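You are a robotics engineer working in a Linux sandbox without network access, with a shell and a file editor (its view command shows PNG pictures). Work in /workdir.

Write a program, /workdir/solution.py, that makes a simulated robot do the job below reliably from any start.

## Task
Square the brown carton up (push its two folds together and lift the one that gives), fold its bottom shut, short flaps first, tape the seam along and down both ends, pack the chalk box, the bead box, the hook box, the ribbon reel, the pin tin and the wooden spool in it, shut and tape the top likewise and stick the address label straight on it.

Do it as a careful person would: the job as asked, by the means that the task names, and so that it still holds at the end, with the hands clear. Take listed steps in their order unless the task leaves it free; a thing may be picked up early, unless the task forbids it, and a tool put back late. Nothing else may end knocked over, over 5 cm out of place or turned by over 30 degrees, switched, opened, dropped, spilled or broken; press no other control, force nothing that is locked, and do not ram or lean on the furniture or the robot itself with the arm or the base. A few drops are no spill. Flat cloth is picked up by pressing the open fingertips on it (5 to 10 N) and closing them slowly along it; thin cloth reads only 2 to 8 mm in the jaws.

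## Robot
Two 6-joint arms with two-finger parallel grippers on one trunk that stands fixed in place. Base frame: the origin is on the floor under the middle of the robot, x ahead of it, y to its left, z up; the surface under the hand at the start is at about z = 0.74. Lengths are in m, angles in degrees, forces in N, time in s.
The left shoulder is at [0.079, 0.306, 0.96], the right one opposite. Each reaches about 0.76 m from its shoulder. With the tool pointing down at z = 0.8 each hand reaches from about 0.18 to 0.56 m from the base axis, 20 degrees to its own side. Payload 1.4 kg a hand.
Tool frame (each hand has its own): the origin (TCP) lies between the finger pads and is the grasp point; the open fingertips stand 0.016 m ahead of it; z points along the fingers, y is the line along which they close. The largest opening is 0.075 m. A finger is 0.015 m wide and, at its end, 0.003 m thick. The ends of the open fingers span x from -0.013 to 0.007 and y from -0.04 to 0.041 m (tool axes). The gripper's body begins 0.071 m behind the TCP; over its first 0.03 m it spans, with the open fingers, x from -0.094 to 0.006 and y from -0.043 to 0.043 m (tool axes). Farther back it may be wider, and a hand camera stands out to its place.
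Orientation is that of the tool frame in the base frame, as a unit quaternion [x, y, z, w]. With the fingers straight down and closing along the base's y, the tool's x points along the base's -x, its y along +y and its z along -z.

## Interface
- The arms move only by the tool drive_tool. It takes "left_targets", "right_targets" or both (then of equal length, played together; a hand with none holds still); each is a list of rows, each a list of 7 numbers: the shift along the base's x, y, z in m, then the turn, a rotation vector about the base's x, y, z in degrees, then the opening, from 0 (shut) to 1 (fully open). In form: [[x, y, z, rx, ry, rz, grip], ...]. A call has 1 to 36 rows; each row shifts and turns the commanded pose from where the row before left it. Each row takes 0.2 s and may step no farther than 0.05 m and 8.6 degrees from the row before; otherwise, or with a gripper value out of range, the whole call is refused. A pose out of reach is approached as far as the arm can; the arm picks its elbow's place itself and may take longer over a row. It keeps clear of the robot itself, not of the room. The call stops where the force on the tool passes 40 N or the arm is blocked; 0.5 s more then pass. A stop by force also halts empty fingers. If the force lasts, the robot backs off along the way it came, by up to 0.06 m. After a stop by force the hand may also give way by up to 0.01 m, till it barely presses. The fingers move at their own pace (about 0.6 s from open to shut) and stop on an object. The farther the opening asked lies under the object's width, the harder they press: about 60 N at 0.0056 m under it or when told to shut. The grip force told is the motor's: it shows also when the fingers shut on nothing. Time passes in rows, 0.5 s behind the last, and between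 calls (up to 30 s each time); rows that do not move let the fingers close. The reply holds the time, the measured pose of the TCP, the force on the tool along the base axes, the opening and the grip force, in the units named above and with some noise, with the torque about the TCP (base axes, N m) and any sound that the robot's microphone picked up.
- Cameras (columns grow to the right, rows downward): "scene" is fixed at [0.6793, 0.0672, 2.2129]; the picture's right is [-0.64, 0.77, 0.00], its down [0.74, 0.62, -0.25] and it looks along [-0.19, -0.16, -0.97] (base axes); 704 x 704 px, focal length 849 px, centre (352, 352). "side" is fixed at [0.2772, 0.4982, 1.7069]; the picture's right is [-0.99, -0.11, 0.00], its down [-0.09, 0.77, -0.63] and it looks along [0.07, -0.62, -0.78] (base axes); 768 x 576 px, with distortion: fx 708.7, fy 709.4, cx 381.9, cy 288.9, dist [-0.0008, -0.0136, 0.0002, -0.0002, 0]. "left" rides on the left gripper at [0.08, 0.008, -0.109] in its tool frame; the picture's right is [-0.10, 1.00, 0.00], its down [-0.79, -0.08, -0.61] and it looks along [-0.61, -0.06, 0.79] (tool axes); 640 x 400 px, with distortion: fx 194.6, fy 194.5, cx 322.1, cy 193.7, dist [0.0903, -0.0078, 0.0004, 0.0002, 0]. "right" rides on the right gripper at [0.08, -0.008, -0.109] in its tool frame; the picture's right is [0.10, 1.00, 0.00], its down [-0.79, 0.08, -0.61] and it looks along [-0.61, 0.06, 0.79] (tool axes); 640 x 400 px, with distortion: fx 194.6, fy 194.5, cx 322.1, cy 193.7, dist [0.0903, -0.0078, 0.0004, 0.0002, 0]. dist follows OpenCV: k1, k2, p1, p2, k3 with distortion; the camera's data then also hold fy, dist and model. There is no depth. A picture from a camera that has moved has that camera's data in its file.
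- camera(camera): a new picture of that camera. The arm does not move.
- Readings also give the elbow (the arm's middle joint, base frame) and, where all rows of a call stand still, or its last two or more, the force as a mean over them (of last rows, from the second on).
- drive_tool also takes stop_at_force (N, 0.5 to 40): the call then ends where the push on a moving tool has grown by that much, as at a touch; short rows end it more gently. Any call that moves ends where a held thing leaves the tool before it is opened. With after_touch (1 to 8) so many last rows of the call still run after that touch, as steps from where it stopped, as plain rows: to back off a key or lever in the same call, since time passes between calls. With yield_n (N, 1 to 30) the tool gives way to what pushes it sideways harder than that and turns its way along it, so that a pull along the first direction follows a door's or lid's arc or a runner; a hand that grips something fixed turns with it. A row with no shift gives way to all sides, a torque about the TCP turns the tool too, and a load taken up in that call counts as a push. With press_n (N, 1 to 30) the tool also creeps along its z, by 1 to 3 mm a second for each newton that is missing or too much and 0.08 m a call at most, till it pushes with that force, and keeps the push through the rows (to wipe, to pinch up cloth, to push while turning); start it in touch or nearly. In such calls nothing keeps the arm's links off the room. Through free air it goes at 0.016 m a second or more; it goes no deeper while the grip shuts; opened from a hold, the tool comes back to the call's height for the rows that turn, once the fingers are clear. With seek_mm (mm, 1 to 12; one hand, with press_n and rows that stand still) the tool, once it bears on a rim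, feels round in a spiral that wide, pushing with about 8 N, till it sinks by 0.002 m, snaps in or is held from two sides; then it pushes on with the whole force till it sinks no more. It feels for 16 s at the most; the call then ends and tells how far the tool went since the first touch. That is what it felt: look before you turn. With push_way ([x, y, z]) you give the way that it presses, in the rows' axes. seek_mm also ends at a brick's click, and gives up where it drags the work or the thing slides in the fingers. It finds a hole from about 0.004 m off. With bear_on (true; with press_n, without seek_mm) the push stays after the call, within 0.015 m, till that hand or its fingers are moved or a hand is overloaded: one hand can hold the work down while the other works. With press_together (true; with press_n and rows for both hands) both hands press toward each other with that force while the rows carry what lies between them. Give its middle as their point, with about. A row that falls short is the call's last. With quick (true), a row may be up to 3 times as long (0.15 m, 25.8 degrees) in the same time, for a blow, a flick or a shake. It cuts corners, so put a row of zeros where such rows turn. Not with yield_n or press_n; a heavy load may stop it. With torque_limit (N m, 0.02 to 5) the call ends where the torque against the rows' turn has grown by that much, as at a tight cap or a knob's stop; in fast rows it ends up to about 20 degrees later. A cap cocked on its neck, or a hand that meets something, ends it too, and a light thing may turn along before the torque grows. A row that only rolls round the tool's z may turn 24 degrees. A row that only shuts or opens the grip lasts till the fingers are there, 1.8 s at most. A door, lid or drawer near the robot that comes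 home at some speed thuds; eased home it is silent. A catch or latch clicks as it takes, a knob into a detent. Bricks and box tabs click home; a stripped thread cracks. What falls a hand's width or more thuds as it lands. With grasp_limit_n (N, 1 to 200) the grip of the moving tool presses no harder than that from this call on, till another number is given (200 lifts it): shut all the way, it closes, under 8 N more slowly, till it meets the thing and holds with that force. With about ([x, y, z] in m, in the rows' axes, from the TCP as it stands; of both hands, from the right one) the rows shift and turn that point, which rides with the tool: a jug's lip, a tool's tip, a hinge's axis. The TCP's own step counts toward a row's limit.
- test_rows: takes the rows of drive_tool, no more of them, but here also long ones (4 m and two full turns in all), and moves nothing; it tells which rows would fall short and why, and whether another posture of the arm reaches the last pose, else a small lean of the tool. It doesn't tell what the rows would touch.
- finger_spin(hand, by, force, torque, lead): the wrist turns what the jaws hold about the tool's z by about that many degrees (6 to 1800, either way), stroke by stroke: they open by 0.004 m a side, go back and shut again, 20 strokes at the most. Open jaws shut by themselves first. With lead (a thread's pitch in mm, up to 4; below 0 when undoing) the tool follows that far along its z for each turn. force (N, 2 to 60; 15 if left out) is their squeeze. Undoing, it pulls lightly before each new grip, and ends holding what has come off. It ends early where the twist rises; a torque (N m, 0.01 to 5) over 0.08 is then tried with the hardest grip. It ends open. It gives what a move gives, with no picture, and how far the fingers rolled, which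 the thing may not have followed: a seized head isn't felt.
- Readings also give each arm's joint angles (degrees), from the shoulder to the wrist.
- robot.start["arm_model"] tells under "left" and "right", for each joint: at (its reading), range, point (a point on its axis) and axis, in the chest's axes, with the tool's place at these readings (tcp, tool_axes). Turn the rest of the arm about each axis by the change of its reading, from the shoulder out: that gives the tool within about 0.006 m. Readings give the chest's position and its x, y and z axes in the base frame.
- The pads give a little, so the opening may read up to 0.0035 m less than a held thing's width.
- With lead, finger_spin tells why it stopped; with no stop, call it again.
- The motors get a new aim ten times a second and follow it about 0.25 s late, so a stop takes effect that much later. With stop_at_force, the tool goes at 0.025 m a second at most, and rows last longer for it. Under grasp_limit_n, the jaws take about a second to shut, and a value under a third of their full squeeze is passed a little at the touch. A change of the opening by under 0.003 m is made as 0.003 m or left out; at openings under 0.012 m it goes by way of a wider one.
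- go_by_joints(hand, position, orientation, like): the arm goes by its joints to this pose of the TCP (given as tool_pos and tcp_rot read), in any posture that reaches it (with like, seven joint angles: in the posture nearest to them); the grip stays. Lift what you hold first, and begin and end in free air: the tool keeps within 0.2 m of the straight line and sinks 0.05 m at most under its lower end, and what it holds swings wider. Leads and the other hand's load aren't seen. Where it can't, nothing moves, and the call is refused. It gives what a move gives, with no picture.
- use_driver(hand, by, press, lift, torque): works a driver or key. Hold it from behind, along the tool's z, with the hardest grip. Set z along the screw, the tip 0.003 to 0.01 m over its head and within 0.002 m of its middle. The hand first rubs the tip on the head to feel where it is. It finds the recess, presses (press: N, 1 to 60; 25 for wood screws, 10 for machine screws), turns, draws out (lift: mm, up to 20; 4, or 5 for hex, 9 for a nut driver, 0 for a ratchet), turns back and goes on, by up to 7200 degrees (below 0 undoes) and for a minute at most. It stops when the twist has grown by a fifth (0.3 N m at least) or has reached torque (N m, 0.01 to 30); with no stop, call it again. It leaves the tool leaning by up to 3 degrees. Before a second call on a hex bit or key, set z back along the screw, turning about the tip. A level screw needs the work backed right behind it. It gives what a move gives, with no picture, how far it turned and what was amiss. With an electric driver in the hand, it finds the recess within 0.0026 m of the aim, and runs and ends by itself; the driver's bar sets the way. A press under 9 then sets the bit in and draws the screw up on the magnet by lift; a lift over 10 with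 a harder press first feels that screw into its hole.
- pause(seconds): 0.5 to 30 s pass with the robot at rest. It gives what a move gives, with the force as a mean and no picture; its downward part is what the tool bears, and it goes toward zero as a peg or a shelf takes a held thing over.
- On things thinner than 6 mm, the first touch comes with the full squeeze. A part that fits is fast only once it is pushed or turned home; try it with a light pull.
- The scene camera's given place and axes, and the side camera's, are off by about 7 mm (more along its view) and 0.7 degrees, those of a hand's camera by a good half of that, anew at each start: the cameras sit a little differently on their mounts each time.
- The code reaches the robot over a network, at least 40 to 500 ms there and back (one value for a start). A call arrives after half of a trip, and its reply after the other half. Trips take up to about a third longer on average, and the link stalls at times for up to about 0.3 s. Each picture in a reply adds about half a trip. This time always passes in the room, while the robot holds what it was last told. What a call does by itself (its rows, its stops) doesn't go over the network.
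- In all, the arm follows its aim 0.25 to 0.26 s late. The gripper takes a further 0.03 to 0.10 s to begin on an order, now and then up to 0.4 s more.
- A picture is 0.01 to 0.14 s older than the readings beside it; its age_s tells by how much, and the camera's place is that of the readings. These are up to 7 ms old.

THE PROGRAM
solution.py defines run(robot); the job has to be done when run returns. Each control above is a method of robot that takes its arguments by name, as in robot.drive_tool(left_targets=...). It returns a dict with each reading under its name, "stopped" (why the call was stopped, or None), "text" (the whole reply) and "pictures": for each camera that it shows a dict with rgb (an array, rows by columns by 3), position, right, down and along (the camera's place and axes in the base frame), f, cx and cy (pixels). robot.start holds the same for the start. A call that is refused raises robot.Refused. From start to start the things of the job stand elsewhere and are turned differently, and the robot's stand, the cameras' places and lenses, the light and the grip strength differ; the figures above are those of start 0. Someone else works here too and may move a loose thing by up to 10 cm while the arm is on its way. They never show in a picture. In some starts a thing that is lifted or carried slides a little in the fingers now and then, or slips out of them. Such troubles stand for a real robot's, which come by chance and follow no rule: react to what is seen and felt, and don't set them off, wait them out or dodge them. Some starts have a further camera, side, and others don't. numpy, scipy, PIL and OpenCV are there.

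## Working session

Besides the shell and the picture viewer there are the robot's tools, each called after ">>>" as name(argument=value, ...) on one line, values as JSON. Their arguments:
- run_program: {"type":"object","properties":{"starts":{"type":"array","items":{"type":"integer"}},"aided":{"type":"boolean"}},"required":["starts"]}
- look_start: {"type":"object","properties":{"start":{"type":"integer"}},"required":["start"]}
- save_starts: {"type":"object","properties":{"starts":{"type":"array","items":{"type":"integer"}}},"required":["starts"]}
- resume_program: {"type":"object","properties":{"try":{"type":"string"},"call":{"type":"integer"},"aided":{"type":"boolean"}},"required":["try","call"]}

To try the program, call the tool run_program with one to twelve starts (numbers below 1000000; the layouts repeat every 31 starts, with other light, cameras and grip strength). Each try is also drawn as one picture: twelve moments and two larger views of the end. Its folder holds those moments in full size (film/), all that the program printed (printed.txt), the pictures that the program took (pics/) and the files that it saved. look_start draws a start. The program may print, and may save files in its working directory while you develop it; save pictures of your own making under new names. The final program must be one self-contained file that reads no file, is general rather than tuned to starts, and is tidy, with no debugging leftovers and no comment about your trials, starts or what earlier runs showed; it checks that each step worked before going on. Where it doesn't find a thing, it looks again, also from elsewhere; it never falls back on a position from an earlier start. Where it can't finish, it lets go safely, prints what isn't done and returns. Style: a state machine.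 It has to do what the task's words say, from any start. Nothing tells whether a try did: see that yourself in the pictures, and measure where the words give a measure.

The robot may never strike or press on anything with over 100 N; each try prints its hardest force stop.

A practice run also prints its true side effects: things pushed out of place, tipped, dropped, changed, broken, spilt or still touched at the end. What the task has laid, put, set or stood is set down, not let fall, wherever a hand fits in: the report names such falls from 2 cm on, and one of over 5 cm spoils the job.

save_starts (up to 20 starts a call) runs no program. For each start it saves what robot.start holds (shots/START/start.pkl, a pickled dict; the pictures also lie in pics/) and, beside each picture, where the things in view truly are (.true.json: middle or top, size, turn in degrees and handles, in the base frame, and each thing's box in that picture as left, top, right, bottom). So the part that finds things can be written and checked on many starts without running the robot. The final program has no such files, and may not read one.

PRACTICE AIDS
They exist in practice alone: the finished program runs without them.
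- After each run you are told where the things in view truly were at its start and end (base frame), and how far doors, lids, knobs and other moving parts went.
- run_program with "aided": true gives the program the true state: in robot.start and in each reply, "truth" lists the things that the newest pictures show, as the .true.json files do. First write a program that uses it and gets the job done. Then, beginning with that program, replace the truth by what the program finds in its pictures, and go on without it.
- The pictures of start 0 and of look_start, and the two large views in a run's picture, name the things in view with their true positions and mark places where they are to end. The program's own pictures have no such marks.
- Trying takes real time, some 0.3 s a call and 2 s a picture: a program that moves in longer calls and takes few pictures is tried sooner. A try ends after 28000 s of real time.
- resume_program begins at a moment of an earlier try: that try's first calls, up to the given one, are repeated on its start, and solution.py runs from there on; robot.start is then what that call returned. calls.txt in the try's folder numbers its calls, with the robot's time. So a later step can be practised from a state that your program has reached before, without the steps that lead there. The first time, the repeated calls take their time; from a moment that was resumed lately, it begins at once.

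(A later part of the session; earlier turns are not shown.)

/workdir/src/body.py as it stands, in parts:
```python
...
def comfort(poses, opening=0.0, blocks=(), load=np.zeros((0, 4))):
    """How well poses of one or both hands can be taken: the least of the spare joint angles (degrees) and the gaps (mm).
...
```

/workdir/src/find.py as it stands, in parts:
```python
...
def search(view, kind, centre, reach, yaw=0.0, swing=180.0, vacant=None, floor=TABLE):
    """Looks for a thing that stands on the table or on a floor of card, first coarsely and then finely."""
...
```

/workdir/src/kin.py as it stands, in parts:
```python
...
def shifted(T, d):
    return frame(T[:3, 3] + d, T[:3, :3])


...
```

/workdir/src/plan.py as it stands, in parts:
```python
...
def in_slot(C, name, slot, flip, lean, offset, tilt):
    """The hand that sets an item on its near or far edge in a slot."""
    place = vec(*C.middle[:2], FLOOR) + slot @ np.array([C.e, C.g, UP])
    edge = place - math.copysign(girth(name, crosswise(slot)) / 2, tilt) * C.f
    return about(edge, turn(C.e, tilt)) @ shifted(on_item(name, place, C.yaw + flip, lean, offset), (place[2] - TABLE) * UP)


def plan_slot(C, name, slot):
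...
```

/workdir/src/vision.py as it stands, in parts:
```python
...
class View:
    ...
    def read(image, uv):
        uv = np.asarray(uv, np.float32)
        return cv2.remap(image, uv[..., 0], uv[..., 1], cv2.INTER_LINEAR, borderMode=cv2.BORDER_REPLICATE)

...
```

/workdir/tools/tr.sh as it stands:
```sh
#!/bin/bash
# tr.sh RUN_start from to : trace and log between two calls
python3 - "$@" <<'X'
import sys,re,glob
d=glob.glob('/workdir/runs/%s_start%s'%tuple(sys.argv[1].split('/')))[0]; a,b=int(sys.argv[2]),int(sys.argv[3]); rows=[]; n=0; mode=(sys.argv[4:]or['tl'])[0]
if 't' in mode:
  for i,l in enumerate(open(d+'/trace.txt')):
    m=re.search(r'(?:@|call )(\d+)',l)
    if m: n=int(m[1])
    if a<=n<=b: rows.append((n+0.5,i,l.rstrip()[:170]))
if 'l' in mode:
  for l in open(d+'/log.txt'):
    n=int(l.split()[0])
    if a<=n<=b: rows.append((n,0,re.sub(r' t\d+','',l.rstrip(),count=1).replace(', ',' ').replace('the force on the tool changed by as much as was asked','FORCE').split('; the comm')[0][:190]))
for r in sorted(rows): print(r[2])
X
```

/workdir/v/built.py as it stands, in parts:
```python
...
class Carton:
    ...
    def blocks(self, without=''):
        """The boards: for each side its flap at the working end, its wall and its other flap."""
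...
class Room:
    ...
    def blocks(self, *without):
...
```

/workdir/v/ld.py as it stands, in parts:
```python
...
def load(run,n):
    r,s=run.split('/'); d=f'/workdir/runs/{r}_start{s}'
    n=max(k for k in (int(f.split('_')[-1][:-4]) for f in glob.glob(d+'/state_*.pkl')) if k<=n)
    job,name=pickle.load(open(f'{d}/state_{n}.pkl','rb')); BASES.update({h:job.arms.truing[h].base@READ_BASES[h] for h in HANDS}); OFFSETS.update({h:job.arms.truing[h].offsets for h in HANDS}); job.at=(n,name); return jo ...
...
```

View /workdir/v/a.png

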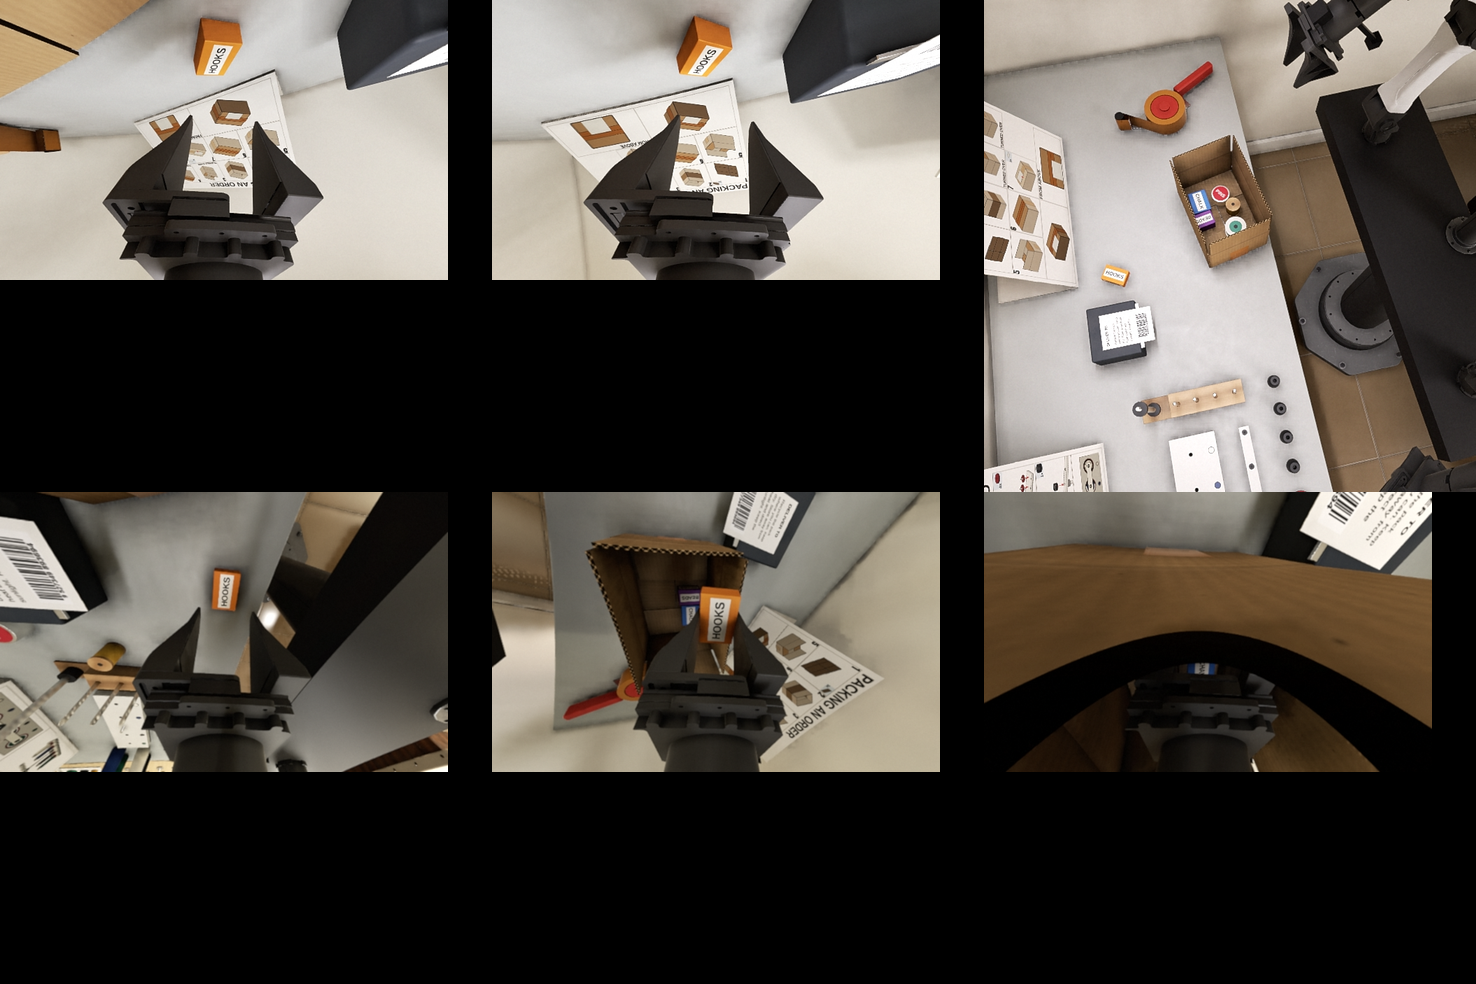

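```bash
cd /workdir; tools/tr.sh 099/1 31 57 l | grep lift_item | cut -c1-120; cat v/ld.py; cd v; cat > t8.py <<'X'
from ld import *
j=load('099/27',447); j=j[0] if isinstance(j,tuple) else j; C=j.carton; print(C.middle,C.yaw,C.skew,C.flaps)
for n in ITEMS: print(n,plan_slot(C,n,SLOTS[n]))
for lean in (4,14,22,28):
  for tilt in (9,15,21):
    T=in_slot(C,'hook box',SLOTS['hook box'],0,lean,0.005,tilt); print(lean,tilt,[(round(comfort({'right':P},.048,C.blocks())),np.round(ik('right',P)).astype(int).tolist()) for P in (T,shifted(T,.19*UP))])
print(Q_LOW,Q_HIGH,OFFSETS['right'])
X
python3 t8.py; grep -h "inside" ../runs/099_*/trace.txt | cut -c10-100 | awk '{printf "%s\n",$0}' | sed 's/np.float64//g; s/  */ /g' | sort | cut -c1-75 | awk 'NR%2==0' | head -30
```

```text
33 lift_item:17<clear_bench:48 R3 [0.703 -0.1677 0.8137] F[-3.7 -1.5 -0.2] w0.0691
34 lift_item:18<clear_bench:48 R1 [0.7052 -0.167 0.8126] F[-3.3 -1.3 0.5] w0.0691
35 lift_item:19<clear_bench:48 R5 [0.7185 -0.1742 0.7768] F[-4.4 -0.6 0.1] w0.0691
36 lift_item:20<clear_bench:48 R1 [0.7181 -0.1752 0.7746] F[2.7 1.8 0.1] w0.0393
37 lift_item:28<clear_bench:48 R7 [0.7119 -0.1745 0.791] F[0.2 0.2 -0.8] w0.0105 stopped in row 3 (right hand): the held
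53 lift_item:17<clear_bench:48 R3 [0.7067 -0.1609 0.8141] F[-2.2 -0.5 0.8] w0.0628
54 lift_item:19<clear_bench:48 R6 [0.7198 -0.1651 0.7796] F[-5.0 -2.0 1.0] w0.0628
55 lift_item:20<clear_bench:48 R1 [0.7213 -0.1659 0.7807] F[-4.0 -0.7 0.7] w0.0003
56 lift_item:23<clear_bench:48 R1 [0.7187 -0.166 0.7758] F[2.3 1.3 -0.1] w0.0628
57 lift_item:24<clear_bench:48 R7 [0.6983 -0.1568 0.843] F[1.1 0.4 -0.7] w0.0628
import sys,pickle,glob,time; sys.path.insert(0,'/workdir/src'); sys.path.insert(0,'/workdir/v')
from job import *
np.set_printoptions(precision=3,suppress=True,linewidth=200)
def load(run,n):
    r,s=run.split('/'); d=f'/workdir/runs/{r}_start{s}'
    n=max(k for k in (int(f.split('_')[-1][:-4]) for f in glob.glob(d+'/state_*.pkl')) if k<=n)
    job,name=pickle.load(open(f'{d}/state_{n}.pkl','rb')); BASES.update({h:job.arms.truing[h].base@READ_BASES[h] for h in HANDS}); OFFSETS.update({h:job.arms.truing[h].offsets for h in HANDS}); job.at=(n,name); return job
def stream(p):
    f=open(p,'rb')
    while True:
        try: yield pickle.load(f)
        except EOFError: return
[ 0.398 -0.257  0.794] -71.60001376931218 91.77189222704642 {'L': np.float64(1.1674320072457638), 'R': np.float64(1.5217037450969846), 'N': np.float64(1.077044825556319), 'F': np.float64(1.686322678401212)}
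chalk box (np.float64(10.209254984034015), ((0.047, 0.035, 0), 180, 24, 0, 24))
bead box (np.float64(7.088814485618585), ((-0.004, 0.035, 0), 180, 4, 0, 18))
hook box (np.float64(1.016283098971427), ((-0.055, 0.035, 0), 0, 4, 0, 18))
ribbon reel (np.float64(-0.24752754399384802), ((-0.04, -0.02, 0), 0, 18, 0, 0))
pin tin (np.float64(5.806439084336377), ((0.045, -0.02, 0), 180, 26, 0, 3))
wooden spool (np.float64(4.40031533343747), ((0.002, -0.034, 0), 180, 6, 0, -3))
4 9 [(-16, [7, 30, 120, 22, 6, 79]), (27, [7, 13, 96, 63, 6, 79])]
4 15 [(-9, [7, 27, 127, 13, 7, 79]), (34, [7, 7, 104, 56, 7, 79])]
4 21 [(-9, [6, 24, 134, 3, 8, 78]), (42, [6, 2, 111, 48, 8, 78])]
14 9 [(-27, [3, 34, 117, 25, 16, 74]), (25, [3, 16, 95, 65, 16, 74])]
14 15 [(-27, [2, 31, 124, 16, 18, 73]), (33, [2, 10, 102, 58, 18, 73])]
14 21 [(-27, [1, 28, 130, 6, 19, 73]), (40, [1, 5, 109, 50, 19, 73])]
22 9 [(-30, [0, 38, 114, 28, 24, 70]), (23, [0, 19, 94, 67, 24, 70])]
22 15 [(-12, [-1, 35, 120, 19, 26, 69]), (31, [-1, 14, 101, 60, 26, 69])]
22 21 [(-7, [-2, 33, 126, 10, 28, 68]), (38, [-2, 9, 107, 52, 28, 68])]
28 9 [(-30, [-2, 41, 111, 31, 29, 66]), (22, [-2, 21, 93, 69, 29, 67])]
28 15 [(-18, [-3, 39, 117, 23, 31, 65]), (28, [-3, 17, 99, 62, 31, 66])]
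28 21 [(-19, [-4, 36, 123, 14, 34, 65]), (35, [-4, 13, 105, 55, 34, 65])]
[-148.  -88.   21.  -88.  -88. -118.] [148. 118. 175.  88.  88. 118.] [-0.246 -0.173  0.009  2.172  0.912  2.027]
e ((-0.004, 0.035, 0), 0, 10, 0, 21) [0.0014 0.0003 0.0007] [1.1 0.4 1. ]
e ((-0.004, 0.035, 0), 0, 8, 0, 18) [ 0.0012 0.0002 -0.0002] [ 0.1 -0.2 1. 
e ((-0.004, 0.035, 0), 0, 8, 0, 21) [ 0.001 0.0005 -0.0004] [-0.4 -0.1 0.4]
e ((-0.004, 0.035, 0), 180, 4, 0, 18) [-0.0004 0.0009 -0.0003] [-1.4 0.5 0.
e ((-0.04, -0.02, 0), 0, 20, 0, 0) [-0.0052 0.0002 0.0149] [-0.2 -0.6 -0.3]
e ((-0.04, -0.02, 0), 0, 20, 0, 3) [-0.0128 0.0151 0.0167] [ 1.3 -1.2 2. ]
e ((-0.04, -0.02, 0), 0, 22, 0, 0) [-0.0013 0.0717 0.0253] [-1.1 0.3 5.5]
e ((-0.04, -0.02, 0), 0, 22, 0, 0) [-0.0034 0.0018 0.0139] [-0.4 -1.9 -0.7]
e ((-0.04, -0.02, 0), 0, 22, 0, 0) [-0.0073 -0.0001 0.0119] [-0.2 1. -0.7]
e ((-0.055, 0.035, 0), 0, 26, 0, 21) [-0.0015 0.0001 0.0015] [-0.3 -0.3 0.4
e ((-0.055, 0.035, 0), 0, 26, 0.005, 21) [-0.002 0.0159 0.0185] [ 0.2 -0.4 
e ((-0.055, 0.035, 0), 0, 26, 0.005, 24) [-0.0027 0.0037 0.0052] [-0.8 -1.4
e ((-0.055, 0.035, 0), 0, 4, 0, 18) [-0.0042 0.0008 0.0259] [-0.4 -0.6 0.9]
e ((-0.055, 0.035, 0), 0, 4, 0, 18) [-0.0103 0.0011 0.0266] [ 0.3 -0.1 1.1]
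e ((-0.055, 0.035, 0), 0, 4, 0, 21) [-0.0016 0.0014 0.0278] [-0.7 -0.3 0.6]
e ((-0.055, 0.035, 0), 0, 4, 0, 21) [-0.0061 0.0032 0.0287] [-0.2 -0.8 0.3]
e ((-0.055, 0.035, 0), 0, 4, 0, 21) [-0.0071 0.0017 0.0283] [-0.2 0.1 0.8]
e ((-0.055, 0.035, 0), 0, 4, 0, 21) [-0.0099 0.0033 0.0279] [-0.3 -0.6 0.8]
e ((-0.055, 0.035, 0), 0, 4, 0, 21) [-0.0124 0.0015 0.0289] [-0.5 -0.9 1.2]
e ((-0.055, 0.035, 0), 0, 4, 0, 21) [-0.0135 0.0006 0.0287] [-0.9 -1.5 0.8]
e ((0.002, -0.034, 0), 0, 2, 0, 0) [-0.0004 0.0011 0.0441] [-1.7 -0.8 0. ]
e ((0.002, -0.034, 0), 0, 2, 0, 0) [0.0041 0.0005 0.0425] [-3.3 -0.5 0.3]
e ((0.002, -0.034, 0), 0, 4, 0, -3) [ 0.0016 -0.0004 0.0243] [-0.5 -0.5 -0.
e ((0.002, -0.034, 0), 0, 4, 0, -3) [-0.001 0.0017 -0.0001] [-1.1 -0.1 0.2]
e ((0.002, -0.034, 0), 0, 4, 0, -3) [-0.0023 0.0009 -0.0012] [ 0.1 -0.5 -0.
e ((0.002, -0.034, 0), 0, 4, 0, -3) [0.0029 0.0004 0.0183] [ 1.5 0.8 -1.3]
e ((0.002, -0.034, 0), 0, 8, 0, 0) [ 0.0041 -0.0009 0.0482] [-1.2 0.5 -0.3]
e ((0.002, -0.034, 0), 0, 8, 0, 0) [-0.0052 -0.0001 0.0488] [-1.4 -0.4 0.3]
e ((0.045, -0.02, 0), 180, 22, 0, 3) [ 0.0019 -0.0013 -0.0008] [-0.1 -0.5 2
e ((0.045, -0.02, 0), 180, 24, 0, 3) [ 0.0015 -0.0007 0.0098] [ 0.2 -0.9 2.
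```

```bash
cd /workdir; cat src/carton.py | sed -n 1,74p | grep -v '^$'; tools/tr.sh 099/3 108 124 tl | cut -c1-230 | grep -v "free_hands\|park\|locate"; grep -h "out of reach" runs/099_start{3,13}/log.txt | cut -c1-420; tools/tr.sh 099/3 300 392 t | cut -c1-150 | grep -v "see@\|sup0.[0-4]"
```

```text
from body import *
# ---------------------------------------------------------------- the carton's shape
LENGTH, WIDTH, BOARD, FLAP, SLOT = 0.22, 0.15, 0.0035, 0.075, 0.003
END = LENGTH / 2 + BOARD
SIDES = 'LRNF'
SHUT = dict.fromkeys(SIDES, 90.0)
RIM = {'L': 0.0475, 'R': 0.0475, 'N': 0.051, 'F': 0.051}
SPAN = {'L': WIDTH / 2, 'R': WIDTH / 2, 'N': LENGTH / 2, 'F': LENGTH / 2}
SHELL = np.array([(x, y, z) for x in np.linspace(-1, 1, 9) for y in np.linspace(-1, 1, 7) for z in (0, 0.15, 0.4, 1)
                  if max(abs(x), abs(y)) == 1])
class Carton:
    """Pose and shape of the carton.
    Its frame sits in the middle of the near long wall: x runs along that wall to the right, y across
    to the far wall and z toward the end that is worked on. The sides are Left, Right, Near and Far.
    A flap's angle is 0 in line with its wall and 90 when shut. Sealed: the other end is shut."""
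    def __init__(self, T, skew, flaps=None, sealed=False):
        self.T, self.skew, self.sealed = T, skew, sealed
        self.flaps = dict.fromkeys(SIDES, 0.0) | (flaps or {})
        self.e, self.f, self.w = T[:3, :3].T
        self.g = T[:3, :3] @ heading(skew)
        self.middle = T[:3, 3] + WIDTH / 2 * self.g
        self.yaw = azimuth(self.e)
        self.top = self.middle + (RIM['N'] + BOARD) * self.w
    def but(self, T=None, skew=None, **flaps):
        return Carton(self.T if T is None else T, self.skew if skew is None else skew, self.flaps | flaps, self.sealed)
    def nudged(self, d):
        """The carton after a shift (3), a turn about its middle (3) and changes of skew (1) and flaps (4)."""
        T = shifted(about(self.middle, spin(d[3:6])) @ self.T, d[:3])
        return self.but(T, self.skew + d[6], **{k: self.flaps[k] + x for k, x in zip(SIDES, d[7:])})
    def hinge(self, k):
        """The middle of a flap's crease, the inward normal of its wall and the crease's direction."""
        if k in 'LR':
            s = 1 if k == 'R' else -1
            return self.middle + s * LENGTH / 2 * self.e + RIM[k] * self.w, s * cross(self.w, self.g), self.g
        s = 1 if k == 'F' else -1
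        return self.middle + s * WIDTH / 2 * self.g + RIM[k] * self.w, -s * self.f, self.e
    def blocks(self, without=''):
        """The boards: for each side its flap at the working end, its wall and its other flap."""
        out = []
        for k in SIDES:
            p, n, t = self.hinge(k)
            for i, (root, way, angle, size) in enumerate([
                    (p, self.w, self.flaps[k], FLAP), (p, -self.w, 0, 2 * RIM[k]),
                    (p - 2 * RIM[k] * self.w, -self.w, 90 * self.sealed, FLAP)]):
                c, s = cos_sin(angle)
                along, outward = c * way + s * n, s * way - c * n
                T = frame(root + size / 2 * along + BOARD / 2 * outward, np.column_stack([t, along, outward]))
                if i or k not in without:
                    out.append(Block(T, (SPAN[k] - (SLOT if i != 1 else 0), size / 2, BOARD / 2), True))
        return out
    def points(self):
        """Points all round the walls and the straight flaps."""
        along, across, up = SHELL.T
        low, high = (RIM['N'] + (BOARD if shut else FLAP) for shut in (self.sealed, min(self.flaps.values()) > 80))
        return (self.middle + np.outer(along * (LENGTH / 2 + BOARD), self.e) + np.outer(across * (WIDTH / 2 + BOARD), self.g)
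                + np.outer(up * (low + high) - low, self.w))
    def solid(self):
        """One block round the squared carton without the flaps of its working end."""
        open_end = 0 if self.sealed else FLAP / 2
        half = vec(LENGTH / 2, WIDTH / 2, RIM['N'] + open_end) + BOARD
        return Block(frame(self.middle - open_end * self.w, self.T[:3, :3]), half, True)
108 swing:94<open_up:101 R4 [0.4217 -0.2258 0.8915] F[0.9 0.1 -0.7] w0.0000
109 open_up:103<square:73 R3 [0.4213 -0.2556 0.9204] F[0.6 0.4 -0.4] w0.0000
110 open_up:104<square:73 L10 [0.3006 -0.0824 0.7736] F[1.5 -1.7 -1.2] w0.0000
  fit@115 slr (0.459 -0.087 -92) sk72 R3 sup0.69 n544 | [-1  2  0] y-91.0 t0 sk72
== stand call 115 t174 cpu15
  see@116 tape gun scene 0.91 [-2 12] -3
  see@116 pin tin scene -0.05 [ 8 -7] 0
  see@116 pin tin scene 0.33 [-298 -287] 0
    review pin tin 0.329 [-0.2996 -0.2864  0.    ]
  see@116 wooden spool scene 0.26 [ -3 -11] 0
    review wooden spool 0.7962 [0.0004 0.0232 0.    ]
    goal [ 0.4   -0.17   0.866] -78.0
    raise (30, -90, 0.02)
Trouble in stand: right hand out of reach, approached as far as the arm can: row 14 (row 14: the arm would meet the robot's body; short by 0.021 m and 7.0 degrees)
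118 go:37<raise_up:121 R21 [0.1927 -0.0718 1.0811] F[-1.4 0.9 0.3] w0.0360 right hand out of reach approached as far as the arm can: row 14 (row 14: the arm would meet the robot's body; shor
   at call 118 run:109<travel:213<go:37<raise_up:121<stand:100
118 t184 go:37<raise_up:121 R21 [0.1927, -0.0718, 1.0811] F[-1.4, 0.9, 0.3] w0.0360 right hand out of reach, approached as far as the arm can: row 14 (row 14: the arm would meet the robot's body; short by 0.021 m and 7.0 degrees)
726 t1276 bend:208<fold_long:134 L12 [0.4121, -0.12, 0.8594] F[1.0, 0.2, 1.9] w0.0026 left hand out of reach, approached as far as the arm can: row 12 (row 12: the arm would meet the robot's body; short by 0.004 m and 4.0 degrees)
  peek@300 [-1  2  0] y-52.0 t90 sk88 bB43 lB88
  peek@302 [-1  2  0] y-52.0 t90 sk88 bB43 lB88 gun err(uvw) [ 8  2 -5] y-40.0 t1 | est y-40 t1
== tape call 302 t478 cpu38
  fit@308 slr (0.477 -0.225 -52) sk88 L93 R91 N46 F44 sup0.84 n404 | [0 2 0] y-52.0 t90 sk88 bB43 fB43 lB88 rB89
    hold [-0.0046 -0.0002 -0.0022] [ 3.9 -4.9 23.3]
  fit@311 sl (0.475 -0.223 -52) sk88 L90 R90 N86 F87 sup0.72 n322 | [-2  3  0] y-52.0 t90 sk87 bB88 fB90 lB90 rB90
    roll [ 0.1275 -0.046  88.     -6.5     0.    ] [ 0.1327 -0.0049 -0.0497] 88 []
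    roll [ 0.1275 -0.036  88.     -6.5    -1.    ] [ 0.1325 -0.0047 -0.037 ] 87 ['rip']
    roll [ 0.1275 -0.024  88.     -6.5    -1.    ] [ 0.1325 -0.0048 -0.0245] 88 []
    roll [ 0.1275 -0.008  88.     -6.5    -1.    ] [ 0.1321 -0.0053 -0.0094] 88 []
    roll [ 0.098  0.016 88.     0.     0.   ] [0.1103 0.0009 0.0206] 86 []
    roll [ 0.096  0.014 88.     0.     6.5  ] [ 0.1199 -0.0122  0.0029] 85 []
    roll [ 0.05   0.014 88.    -1.     6.5  ] [ 0.1151 -0.0151  0.0041] 78 ['rip']
  peek@319 [-2  3  0] y-52.0 t90 sk87 bB90 fB90 lB90 rB90 gun err(uvw) [ 6  9 -9] y-52.0 t91 | est y-72 t87
Trouble in tape: the tape has not taken hold
   at call 320 tape_seam:88<tape:154
  peek@330 [ 69 -62   0] y-52.0 t90 sk87 bB53 bT1 lB89 gun err(uvw) [ 9  2 -8] y-38.0 t2 | est y-38 t2
  fit@339 slr (0.406 -0.160 -52) sk88 L87 R90 N54 F54 sup0.85 n664 | [-1  1  0] y-52.0 t90 sk87 bB53 fB53 lB89 rB89
  fit@339 slr (0.406 -0.160 -52) sk88 L84 R91 N54 F54 sup0.85 n663 | [-1  1  0] y-52.0 t90 sk87 bB53 fB53 lB89 rB89
  fit@339 slr (0.406 -0.161 -52) sk87 L90 R90 N54 F55 sup0.85 n662 | [-1  1  0] y-52.0 t90 sk87 bB53 fB53 lB89 rB89
    review tape gun 0.6006 [ 0.014 -0.006  0.   ]
    review pin tin 0.3414 [-0.2248 -0.3312  0.    ]
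== take_gun call 340 t567 cpu46
  peek@352 [-1  1  0] y-52.0 t90 sk87 bB53 bT1 lB89
  peek@354 [-1  1  0] y-52.0 t90 sk87 bB53 bT1 lB89 gun err(uvw) [ 8  1 -1] y-40.0 t1 | est y-40 t1
== tape call 354 t615 cpu49
  fit@360 slr (0.406 -0.160 -52) sk88 L87 R91 N54 F53 sup0.84 n358 | [0 1 0] y-52.0 t90 sk87 bB53 fB53 lB89 rB89
    hold [-0.0031  0.0014  0.0001] [ 4.  -6.2 20.8]
  fit@363 sl (0.405 -0.157 -52) sk87 L90 R90 N91 F87 sup0.73 n318 | [-2  4  0] y-52.0 t90 sk87 bB88 fB90 lB90 rB90
    roll [ 0.1275 -0.046  88.     -6.5     0.    ] [ 0.1315 -0.0045 -0.0488] 88 []
    roll [ 0.1275 -0.036  88.     -6.5    -1.    ] [ 0.1312 -0.0051 -0.0403] 88 ['rip']
    roll [ 0.1275 -0.024  88.     -6.5    -1.    ] [ 0.1307 -0.0039 -0.0268] 88 ['rip']
    roll [ 0.1275 -0.008  88.     -6.5    -1.    ] [ 0.131  -0.0043 -0.0107] 88 ['rip']
    roll [ 0.098  0.016 88.     0.     0.   ] [0.1092 0.0027 0.0194] 86 []
    roll [ 0.096  0.014 88.     0.     6.5  ] [ 0.1184 -0.0133  0.0023] 85 ['rip']
    roll [ 0.05   0.014 88.    -1.     6.5  ] [ 0.1129 -0.014   0.0076] 78 []
  peek@371 [-2  3  0] y-52.0 t90 sk87 bB90 fB90 lB90 rB90 gun err(uvw) [ 5  8 -2] y-69.0 t87 | est y-70 t87
    hold [-0.0102  0.0026  0.0036] [ 1.2  1.3 20.1]
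    roll [ 0.     0.014 78.    -1.     6.5  ] [ 0.0322 -0.0296 -0.002 ] 74 []
    roll [-0.04   0.014 60.    -1.     6.5  ] [ 0.0047 -0.0539  0.0019] 53 []
    roll [-0.075  0.014 52.    -1.     6.5  ] [-0.0711 -0.0005  0.0153] 52 ['rip']
    roll [-0.104  0.014 46.    -1.     6.5  ] [-0.1016 -0.0005  0.0142] 46 ['rip', 'rip']
  peek@379 [ 73 -94   0] y-67.0 t91 sk87 bB90 fB90 lB90 rB90 gun err(uvw) [ 7  6 -2] y-54.0 t88 | est y-52 t90
    roll [-0.1315 -0.012  38.      0.      1.    ] [-0.1126 -0.0032  0.009 ] 34 ['rip']
    roll [-0.1275 -0.012  38.      6.5     1.    ] [-0.0913 -0.0175  0.0063] 30 []
    roll [-0.1275 -0.022  38.      6.5     1.    ] [-0.0828 -0.0227  0.0042] 29 []
    roll [-0.1275 -0.032  38.      6.5     1.    ] [-0.0766 -0.0259  0.003 ] 27 []
    roll [-0.1275 -0.042  38.      6.5     1.    ] [-0.0699 -0.0294  0.0015] 25 []
  peek@385 [ 73 -94   0] y-67.0 t91 sk87 bB90 fB90 lB90 rB90 gun err(uvw) [ 7  4 -1] y-61.0 t86 | est y-59 t86
    roll [-0.1275 -0.054  42.      1.      1.    ] [-0.0654 -0.0254  0.001 ] 27 []
    roll [-0.1275 -0.054  46.      2.      1.    ] [-0.0599 -0.0226  0.0013] 31 ['snap', 'rip']
    roll [-0.16  0.05 65.    0.    0.  ] [-0.1601 -0.0003  0.0503] 65 ['rip']
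    roll [-0.02  0.08 70.    0.    0.  ] [-0.0226 -0.0024  0.0798] 71 ['snap']
    rips [3] [1] [3] [1]
Trouble in tape: the tape does not run along the whole seam and down both ends
   at call 390 tape_seam:109<tape:154
```

```bash
cd /workdir; for d in runs/09[459]_start*; do echo -n "${d#runs/}: "; grep -h "gun err\|roll \[ 0.098\|roll \[ 0.096" $d/trace.txt | python3 -c "
import sys,re
o=[];L=sys.stdin.read().split('\n')
for i,l in enumerate(L):
    if '0.098' in l[:20]:
        f=lambda l:[round(1000*float(x)) for x in re.findall(r'\[([^\]]*)\]',l)[1].split()]
        g=lambda l:re.search(r'uvw\) \[([^\]]*)\]',l)[1].split() if 'uvw' in l else ''
        o.append('%s>%s %s %s'%(','.join(g(L[i-1])),','.join(g(L[i+2])),f(l)[::2],f(L[i+1])[::2]))
print(' | '.join(o))"; done; sed -n 1,214p src/find.py | grep -v '^$' | sed -n 1,175p
```

```text
094_start0: 1,-1,-1>-3,2,-4 [95, 16] [94, 15] | 1,0,1>-5,3,-3 [93, 14] [92, 10]
094_start1: 
094_start2: 
094_start4: -1,-1,0>-5,6,0 [92, 16] [92, 14] | 0,-1,-3>-2,6,-4 [97, 15] [96, 13] | -3,1,-4>-3,6,-4 [93, 13] [94, 14]
094_start5: -1,2,0>-4,1,-6 [93, 15] [91, 14]
094_start6: 
094_start7: -1,4,1>-4,4,-1 [94, 16] [95, 15] | -1,4,3>-4,4,3 [94, 13] [93, 12]
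094_start8: 
095_start10: 
095_start12: 
095_start13: -1,4,2>-4,4,-1 [93, 16] [93, 14] | -7,4,5>-9,4,2 [95, 11] [94, 7]
095_start14: 
095_start17: 
095_start18: 1,1,1>-3,3,-2 [93, 16] [91, 15] | -3,0,6>-6,3,4 [94, 12] [94, 10] | -1,0,4>-5,3,1 [92, 11] [91, 10]
095_start19: 
095_start9: -3,1,1>-9,3,-2 [92, 14] [90, 9] | 0,1,2>-7,3,-1 [91, 13] [90, 9]
099_start1: -1,-1,-2>-3,2,-3 [98, 16] [95, 14]
099_start10: 0,3,0>-5,3,-4 [94, 15] [94, 13] | -3,2,5>-5,3,-2 [94, 12] [94, 11]
099_start13: 1,3,2>-1,5,-1 [96, 18] [95, 16] | -2,3,3>-5,5,0 [96, 13] [95, 11]
099_start25: 4,1,2>-3,3,0 [96, 15] [94, 14] | 1,0,-1>-7,2,-2 [93, 15] [93, 10] | 3,1,-1>-4,2,-2 [93, 13] [94, 13] | 3,0,3>-4,3,3 [94, 12] [95, 11]
099_start27: -2,3,1>-3,3,-2 [96, 16] [93, 14]
099_start3: 8,2,-5>6,9,-9 [110, 21] [120, 3] | 8,1,-1>5,8,-2 [109, 19] [118, 2] | 0,2,2>-4,5,-2 [96, 14] [97, 14] | 1,3,1>-4,5,-4 [92, 14] [92, 12]
099_start5: 
099_start8: -5,0,-1>-6,3,1 [93, 14] [92, 12] | -3,0,1>-5,4,2 [92, 14] [90, 10]
from calib import *
# ---------------------------------------------------------------- finding things by their tops
GREY, WHITE, PRINTED, DARK = (-0.08, 0, 0), (0.3, 0, 0), (0.2, 0, 0), (-0.8, -0.05, 0)
BLUE, PURPLE, ORANGE, GREEN = (-0.2, -0.77, 0), (-0.32, -0.11, -0.45), (-0.2, 0.95, 0.13), (-0.3, -0.35, 0.28)
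RED, WOOD, BROWN = (-0.45, 0.8, -0.5), (-0.1, 0.46, 0.04), (-0.37, 0.59, 0.06)
YELLOW, RIBBON = (-0.2, 1.0, 0.3), (-0.55, -0.7, 0.55)
def tone(colours):
    return np.tanh(np.asarray(colours, np.float32) * np.float32((1.3, 1.2, 2.0)))
class Stencil:
    """What the top of a thing looks like.
    A part is its middle, its radius or half sizes and its colour; later parts cover earlier ones.
    The ground is expected in a border round them. The look repeats after the period, in degrees.
    A top with a slope rises along its x."""
    def __init__(self, height, period, border, *parts, slope=0):
        self.height, self.period, self.border, self.parts, self.slope = height, period, border, parts, slope
        self.radius = max(np.linalg.norm(np.abs(p) + h) if np.ndim(h) else np.linalg.norm(p) + h for p, h, _ in parts)
    def outside(self, xy):
        """For each part, how far outside of it the points lie."""
        return [(np.abs(xy - p) - h).max(axis=-1) if np.ndim(h) else np.linalg.norm(xy - p, axis=-1) - h
                for p, h, _ in self.parts]
    def coat(self, xy, cell, tones):
        """The tones at points of the top, laid over others."""
        for d, (_, _, colour) in zip(self.outside(xy), self.parts):
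            tones = tones + (tone(colour) - tones) * ramp(-d, -cell, cell)[..., None]
        return tones
    def paint(self, xy, cell, eye, ground):
        """Tones and weights at points of the level plane as seen from the eye. The thing's sides have no weight."""
        eye, points = eye @ ry(-self.slope), xy @ ry(-self.slope)[:2]
        xy = (eye + (points - eye) * eye[2] / (eye[2] - points[..., 2:]))[..., :2]
        foot = eye[:2] * self.height / max(eye[2], 0.05)
        d = np.min(self.outside(xy), axis=0)
        sides = np.min([self.outside(xy - s * foot) for s in (0.25, 0.5, 0.75, 1)], axis=(0, 1))
        weights = np.maximum(ramp(-d, -cell, 0), 0.5 * ramp(self.border - d, 0, cell) * ramp(sides, -cell, 0))
        return self.coat(xy, cell, tone(ground)), weights
class Solid:
    """What a box or a round thing looks like from all sides when it lies turned by R. Its level is that of its middle."""
    def __init__(self, size, R, period, top, bottom, front, body, rim=None):
        self.half, self.R, self.period, self.top, self.bottom, self.front = vec(*size) / 2, R, period, top, bottom, front
        self.body, self.rim = body, rim
        self.size = tuple(np.round(np.abs(R) @ size, 4))
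        self.height, self.radius, self.border = self.size[2] / 2, math.hypot(*self.size[:2]) / 2, 0.022
    def paint(self, xy, cell, eye, ground):
        eye, h = eye @ self.R, self.half
        d = xy @ self.R[:2] - eye + 1e-9
        near, far = (-np.sign(d) * h - eye) / d, (np.sign(d) * h - eye) / d
        if self.rim:
            a, b = (d[..., :2] ** 2).sum(axis=-1), d[..., :2] @ eye[:2]
            root = np.sqrt(np.maximum(b * b - a * (eye[:2] @ eye[:2] - h[0] ** 2), 0))
            near[..., :2], far[..., :2] = ((-b - root) / a)[..., None], ((-b + root) / a)[..., None]
        hit, face, P = near.max(axis=-1) < far.min(axis=-1), near.argmax(axis=-1)[..., None], eye + d * near.max(axis=-1)[..., None]
        plain, end = tone(self.body), self.top if eye[2] > 0 else self.bottom
        if self.rim:
            tones, normal = np.where(np.abs(P[..., 2:]) > h[2] - 0.003, tone(self.rim), plain), P * (1, 1, 0) / h[0]
        else:
            tones, normal = np.where((face == 1) & (eye[1] < 0), self.front.coat(P[..., ::2], cell, plain), plain), np.sign(P) * (face == (0, 1, 2))
        tones, normal = np.where(face == 2, end.coat(P[..., :2], cell, plain), tones), np.where(face == 2, np.sign(eye[2]) * UP, normal)
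        tones[..., 0] -= 0.35 * (1 - normal @ self.R[2]) * (1 + tones[..., 0])
        away = cell * cv2.distanceTransform((~hit).astype(np.uint8), cv2.DIST_L2, 3)
        return cv2.GaussianBlur(np.where(hit[..., None], tones, tone(ground)), (0, 0), 0.7), np.where(hit, 1, 0.5 * (away < 0.01))
def box_looks(size, colour):
    def face(a, b, *label):
        return Stencil(size[2], 180, 0.01, ((0, 0), vec(a, b) / 2, colour), *[((0, 0), vec(0.43 * a, 0.275 * b), c) for c in label])
    return face(*size[:2], PRINTED), face(*size[:2]), face(*size[::2], PRINTED), colour
def round_looks(size, top, bottom, body, rim):
    ends = [Stencil(size[2], 0, 0.01, *[((0, 0), *ring) for ring in [(size[0] / 2, rim), *rings]]) for rings in (top, bottom)]
    return *ends, None, body, rim
ITEMS = {'chalk box': (0.056, 0.044, 0.024), 'bead box': (0.05, 0.036, 0.034), 'hook box': (0.058, 0.038, 0.02),
         'ribbon reel': (0.052, 0.052, 0.028), 'pin tin': (0.046, 0.046, 0.026), 'wooden spool': (0.036, 0.036, 0.041)}
BOXES = {'chalk box': BLUE, 'bead box': PURPLE, 'hook box': ORANGE}
ROUNDS = {'ribbon reel': ([(0.0145, GREEN), (0.0045, DARK)], [], RIBBON, WHITE), 'pin tin': ([(0.0195, RED)], [], PRINTED, WHITE),
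          'wooden spool': ([(0.004, DARK)], [(0.004, DARK)], YELLOW, WOOD)}
LOOKS = {name: box_looks(size, BOXES[name]) if name in BOXES else round_looks(size, *ROUNDS[name]) for name, size in ITEMS.items()}
LIES = {' upright': np.eye(3), ' upside down': rx(180), ' on its side': rx(90), ' on its other side': rx(-90), ' on its end': ry(90)}
FALLEN = {name + lie: Solid(ITEMS[name], R, 360 * (name in BOXES or i > 1), *LOOKS[name])
          for name in ITEMS for i, (lie, R) in enumerate(LIES.items()) if name in BOXES or i < 3}
SIZES = ITEMS | {kind: solid.size for kind, solid in FALLEN.items()}
STENCILS = {
    **FALLEN, **{name: LOOKS[name][0] for name in ITEMS},
    'label': Stencil(0.075, 360, 0.008, ((0, 0.029), (0.058, 0.054), DARK), ((0, 0), (0.038, 0.057), WHITE),
                     ((0, -0.034), (0.026, 0.01), GREY)),
    'stuck label': Stencil(0, 360, 0.012, ((0, 0), (0.057, 0.038), WHITE), ((-0.033, 0), (0.013, 0.028), GREY)),
    'tape gun': Stencil(0.057, 360, 0.012, ((0.01, 0), (0.063, 0.0105), RED), ((0.128, 0.026), 0.053, ORANGE),
                        ((0.128, 0.026), 0.037, RED), ((0.232, -0.035), 0.013, DARK)),
    'rod block': Stencil(0.028, 180, 0.02, ((0, 0), (0.115, 0.025), BROWN)),
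    'sheet': Stencil(0.003, 360, 0.02, ((0.05, 0), (0.05, 0.205), PRINTED), ((0.052, 0.1), (0.026, 0.038), BROWN),
                     ((0.047, -0.1), (0.036, 0.05), BROWN), ((0.03, -0.1), (0.018, 0.027), PRINTED), slope=58),
    'flat carton': Stencil(0.008, 180, 0.025, ((0, 0), (0.185, 0.125), BROWN))}
def alike(kind, other_kind):
    """Whether a thing takes up the same room when it lies in either way."""
    return np.allclose(SIZES.get(kind, 0), SIZES.get(other_kind, 0), atol=0.003)
class Sighting:
    """Where the top of a thing was seen, how it is turned and how well it matched (up to 1). Its kind names the stencil."""
    def __init__(self, kind, place, yaw, score=1.0):
        self.kind, self.place, self.yaw, self.score = kind, place, yaw, score
        self.T = frame(place, rz(yaw))
def grain(tones, cell):
    """The way that edges run in a picture, as unit vectors of their doubled angle, or nothing where there are none."""
    smooth = cv2.GaussianBlur(tones, (0, 0), 0.001 / cell)
    x, y = (cv2.Sobel(smooth, -1, i, 1 - i, scale=0.001 / 8 / cell) for i in (0, 1))
    return np.dstack([(x * x - y * y).sum(axis=2), (2 * x * y).sum(axis=2)]) / ((x * x + y * y).sum(axis=2, keepdims=True) + 0.02 ** 2)
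def match(view, kind, centre, reach, yaws, cell, ground, vacant=None):
    """The best match of a stencil in the level plane through the centre, within a reach along x and y.
    If given, vacant tells at which points the thing can be."""
    stencil = STENCILS[kind]
    m = math.ceil((stencil.radius + stencil.border) / cell)
    nx, ny = (np.ceil(np.broadcast_to(reach, 2) / cell).astype(int) + m)
    xy = cell * np.stack(np.mgrid[-nx:nx + 1, -ny:ny + 1], axis=-1)
    P = centre + np.dstack([xy, 0 * xy[..., 0]])
    coarse = P[1::3, 1::3].reshape(-1, 3)
    shown, free = (cv2.resize(mask.reshape(P[1::3, 1::3, 0].shape).astype(np.float32), P.shape[1::-1])
                   for mask in (view.shows(coarse), vacant(coarse, view.T[:3, 3]) if vacant else np.ones(len(coarse))))
    seen = tone(view.read(cv2.merge([view.light, view.warm, view.green]), view.pixels(P))) * shown[..., None]
    planes, ignored = [*cv2.split(seen), (seen * seen).sum(axis=2)], np.float32((0.97, 0.75, 0.75))
    best, places, free = Sighting(kind, centre, 0.0, -1.0), P[m:-m, m:-m], free[m:-m, m:-m]
    edges = kind in FALLEN and grain(seen, cell) * cv2.erode(shown, None, iterations=2)[..., None]
    for yaw in yaws:
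        R = rz(yaw)
        tones, weights = stencil.paint(xy[nx - m:nx + m + 1, ny - m:ny + m + 1] @ R[:2, :2], cell, (view.T[:3, 3] - centre) @ R, ground)
        tones, weights = tones.astype(np.float32), (weights / weights.sum()).astype(np.float32)
        pattern = (tones - ignored * (tones * weights[..., None]).sum(axis=(0, 1))) * weights[..., None]
        sums = np.dstack([cv2.matchTemplate(plane, weights, cv2.TM_CCORR) for plane in planes])
        own, power = (pattern * tones).sum(), np.maximum(sums[..., 3] - sums[..., :3] ** 2 @ ignored, 0)
        score = cv2.matchTemplate(seen, pattern, cv2.TM_CCORR) / np.sqrt(own * (power + 0.1 * own))
        if kind in FALLEN:
            lines = grain(tones, cell)
            score = 0.5 * score + 0.6 * cv2.matchTemplate(edges, lines, cv2.TM_CCORR) / (lines * lines).sum()
        score *= free
        i, j = np.unravel_index(score.argmax(), score.shape)
        if score[i, j] > best.score:
            best = Sighting(kind, places[i, j], float(yaw), float(score[i, j]))
    return best
def vacancy(taken, screens=None):
    """A test for points that lie outside of the taken blocks; with screens, an eye must also look down on them freely."""
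    def vacant(P, eye):
        far = np.linalg.norm(P - eye, axis=1)
        rays = (P - eye) / far[:, None]
        in_sight = not screens or (rays[:, 2] < -0.6) & (first_hits(eye, rays, screens)[0] > far)
        return (distances(P, taken) > 0) & in_sight
    return vacant
def search(view, kind, centre, reach, yaw=0.0, swing=180.0, vacant=None, floor=TABLE):
    """Looks for a thing that stands on the table or on a floor of card, first coarsely and then finely."""
    stencil, ground = STENCILS[kind], GREY if floor == TABLE else BROWN
    centre, swing = vec(centre[0], centre[1], floor + stencil.height), min(swing, stencil.period / 2)
    cell = float(np.clip(stencil.radius / 16, 0.003 if kind in FALLEN else 0.002, 0.005))
    step = min(15.0, math.degrees(4 * cell / stencil.radius))
    rough = match(view, kind, centre, reach, yaw + np.arange(-swing, swing + 0.1, step), cell, ground, vacant)
    turns = np.linspace(-0.7 * step, 0.7 * step, 11) if stencil.period else [0.0]
    return match(view, kind, rough.place, 3 * cell, rough.yaw + np.array(turns), cell / 2.5, ground)
LABEL_HALF, LABEL_HELD = vec(0.057, 0.038), -0.042
LABEL_RIM = np.array([(x, s * 0.038, 0, s) for x in np.linspace(-0.03, 0.05, 9) for s in (1, -1)]
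                     + [(0.057, y, 1, 0) for y in np.linspace(-0.033, 0.033, 14)])
def drooping(xy, poses):
    """Points of a label that is held by one end, for rows of its shift along and across, its turn and its droop."""
    along, across, turned, droop = poses.T[:, :, None]
    free = xy[:, 0] - LABEL_HELD
    share = np.minimum(free[:, None] * (np.arange(6) + 0.5) / 6 / (LABEL_HALF[0] - LABEL_HELD), 1)
    slope = np.radians(droop[..., None]) * (1 - (1 - share) ** 3)
    x, z, c, s = free * np.cos(slope).mean(axis=-1), -free * np.sin(slope).mean(axis=-1), np.cos(np.radians(turned)), np.sin(np.radians(turned))
    return np.stack([LABEL_HELD + along + c * x - s * xy[:, 1], across + s * x + c * xy[:, 1], z], axis=-1)
def search_hanging(view, L):
    """How well the rim of a label shows that leaves the fingers in the frame L, and how it has shifted and turned in them."""
    pale = np.tanh(1.5 * (view.light - view.warm) + 0.3).astype(np.float32)
    shown, pose = view.shows(apply(L, drooping(LABEL_RIM, vec(0, 0, 0, 35)[None])[0])), vec(0, 0, 0, 35)
    for size, count, band in ((1.0, 4, 0.005), (0.5, 2, 0.0035), (0.2, 2, 0.0025)):
        poses = pose + size * vec(0.004, 0.004, 5, 8) * np.array(list(itertools.product(range(-count, count + 1), repeat=4)))
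        inner, outer = (view.read(pale, view.pixels(apply(L, drooping(LABEL_RIM[:, :2] + d * LABEL_RIM[:, 2:], poses)))) for d in (-band, band))
        scores = (np.tanh(1.5 * (inner - outer)) * shown).mean(axis=1)
        pose = poses[scores.argmax()]
    return scores.max(), shifted(about(vec(LABEL_HELD, 0, 0), rz(pose[2])), vec(*pose[:2], 0))
```

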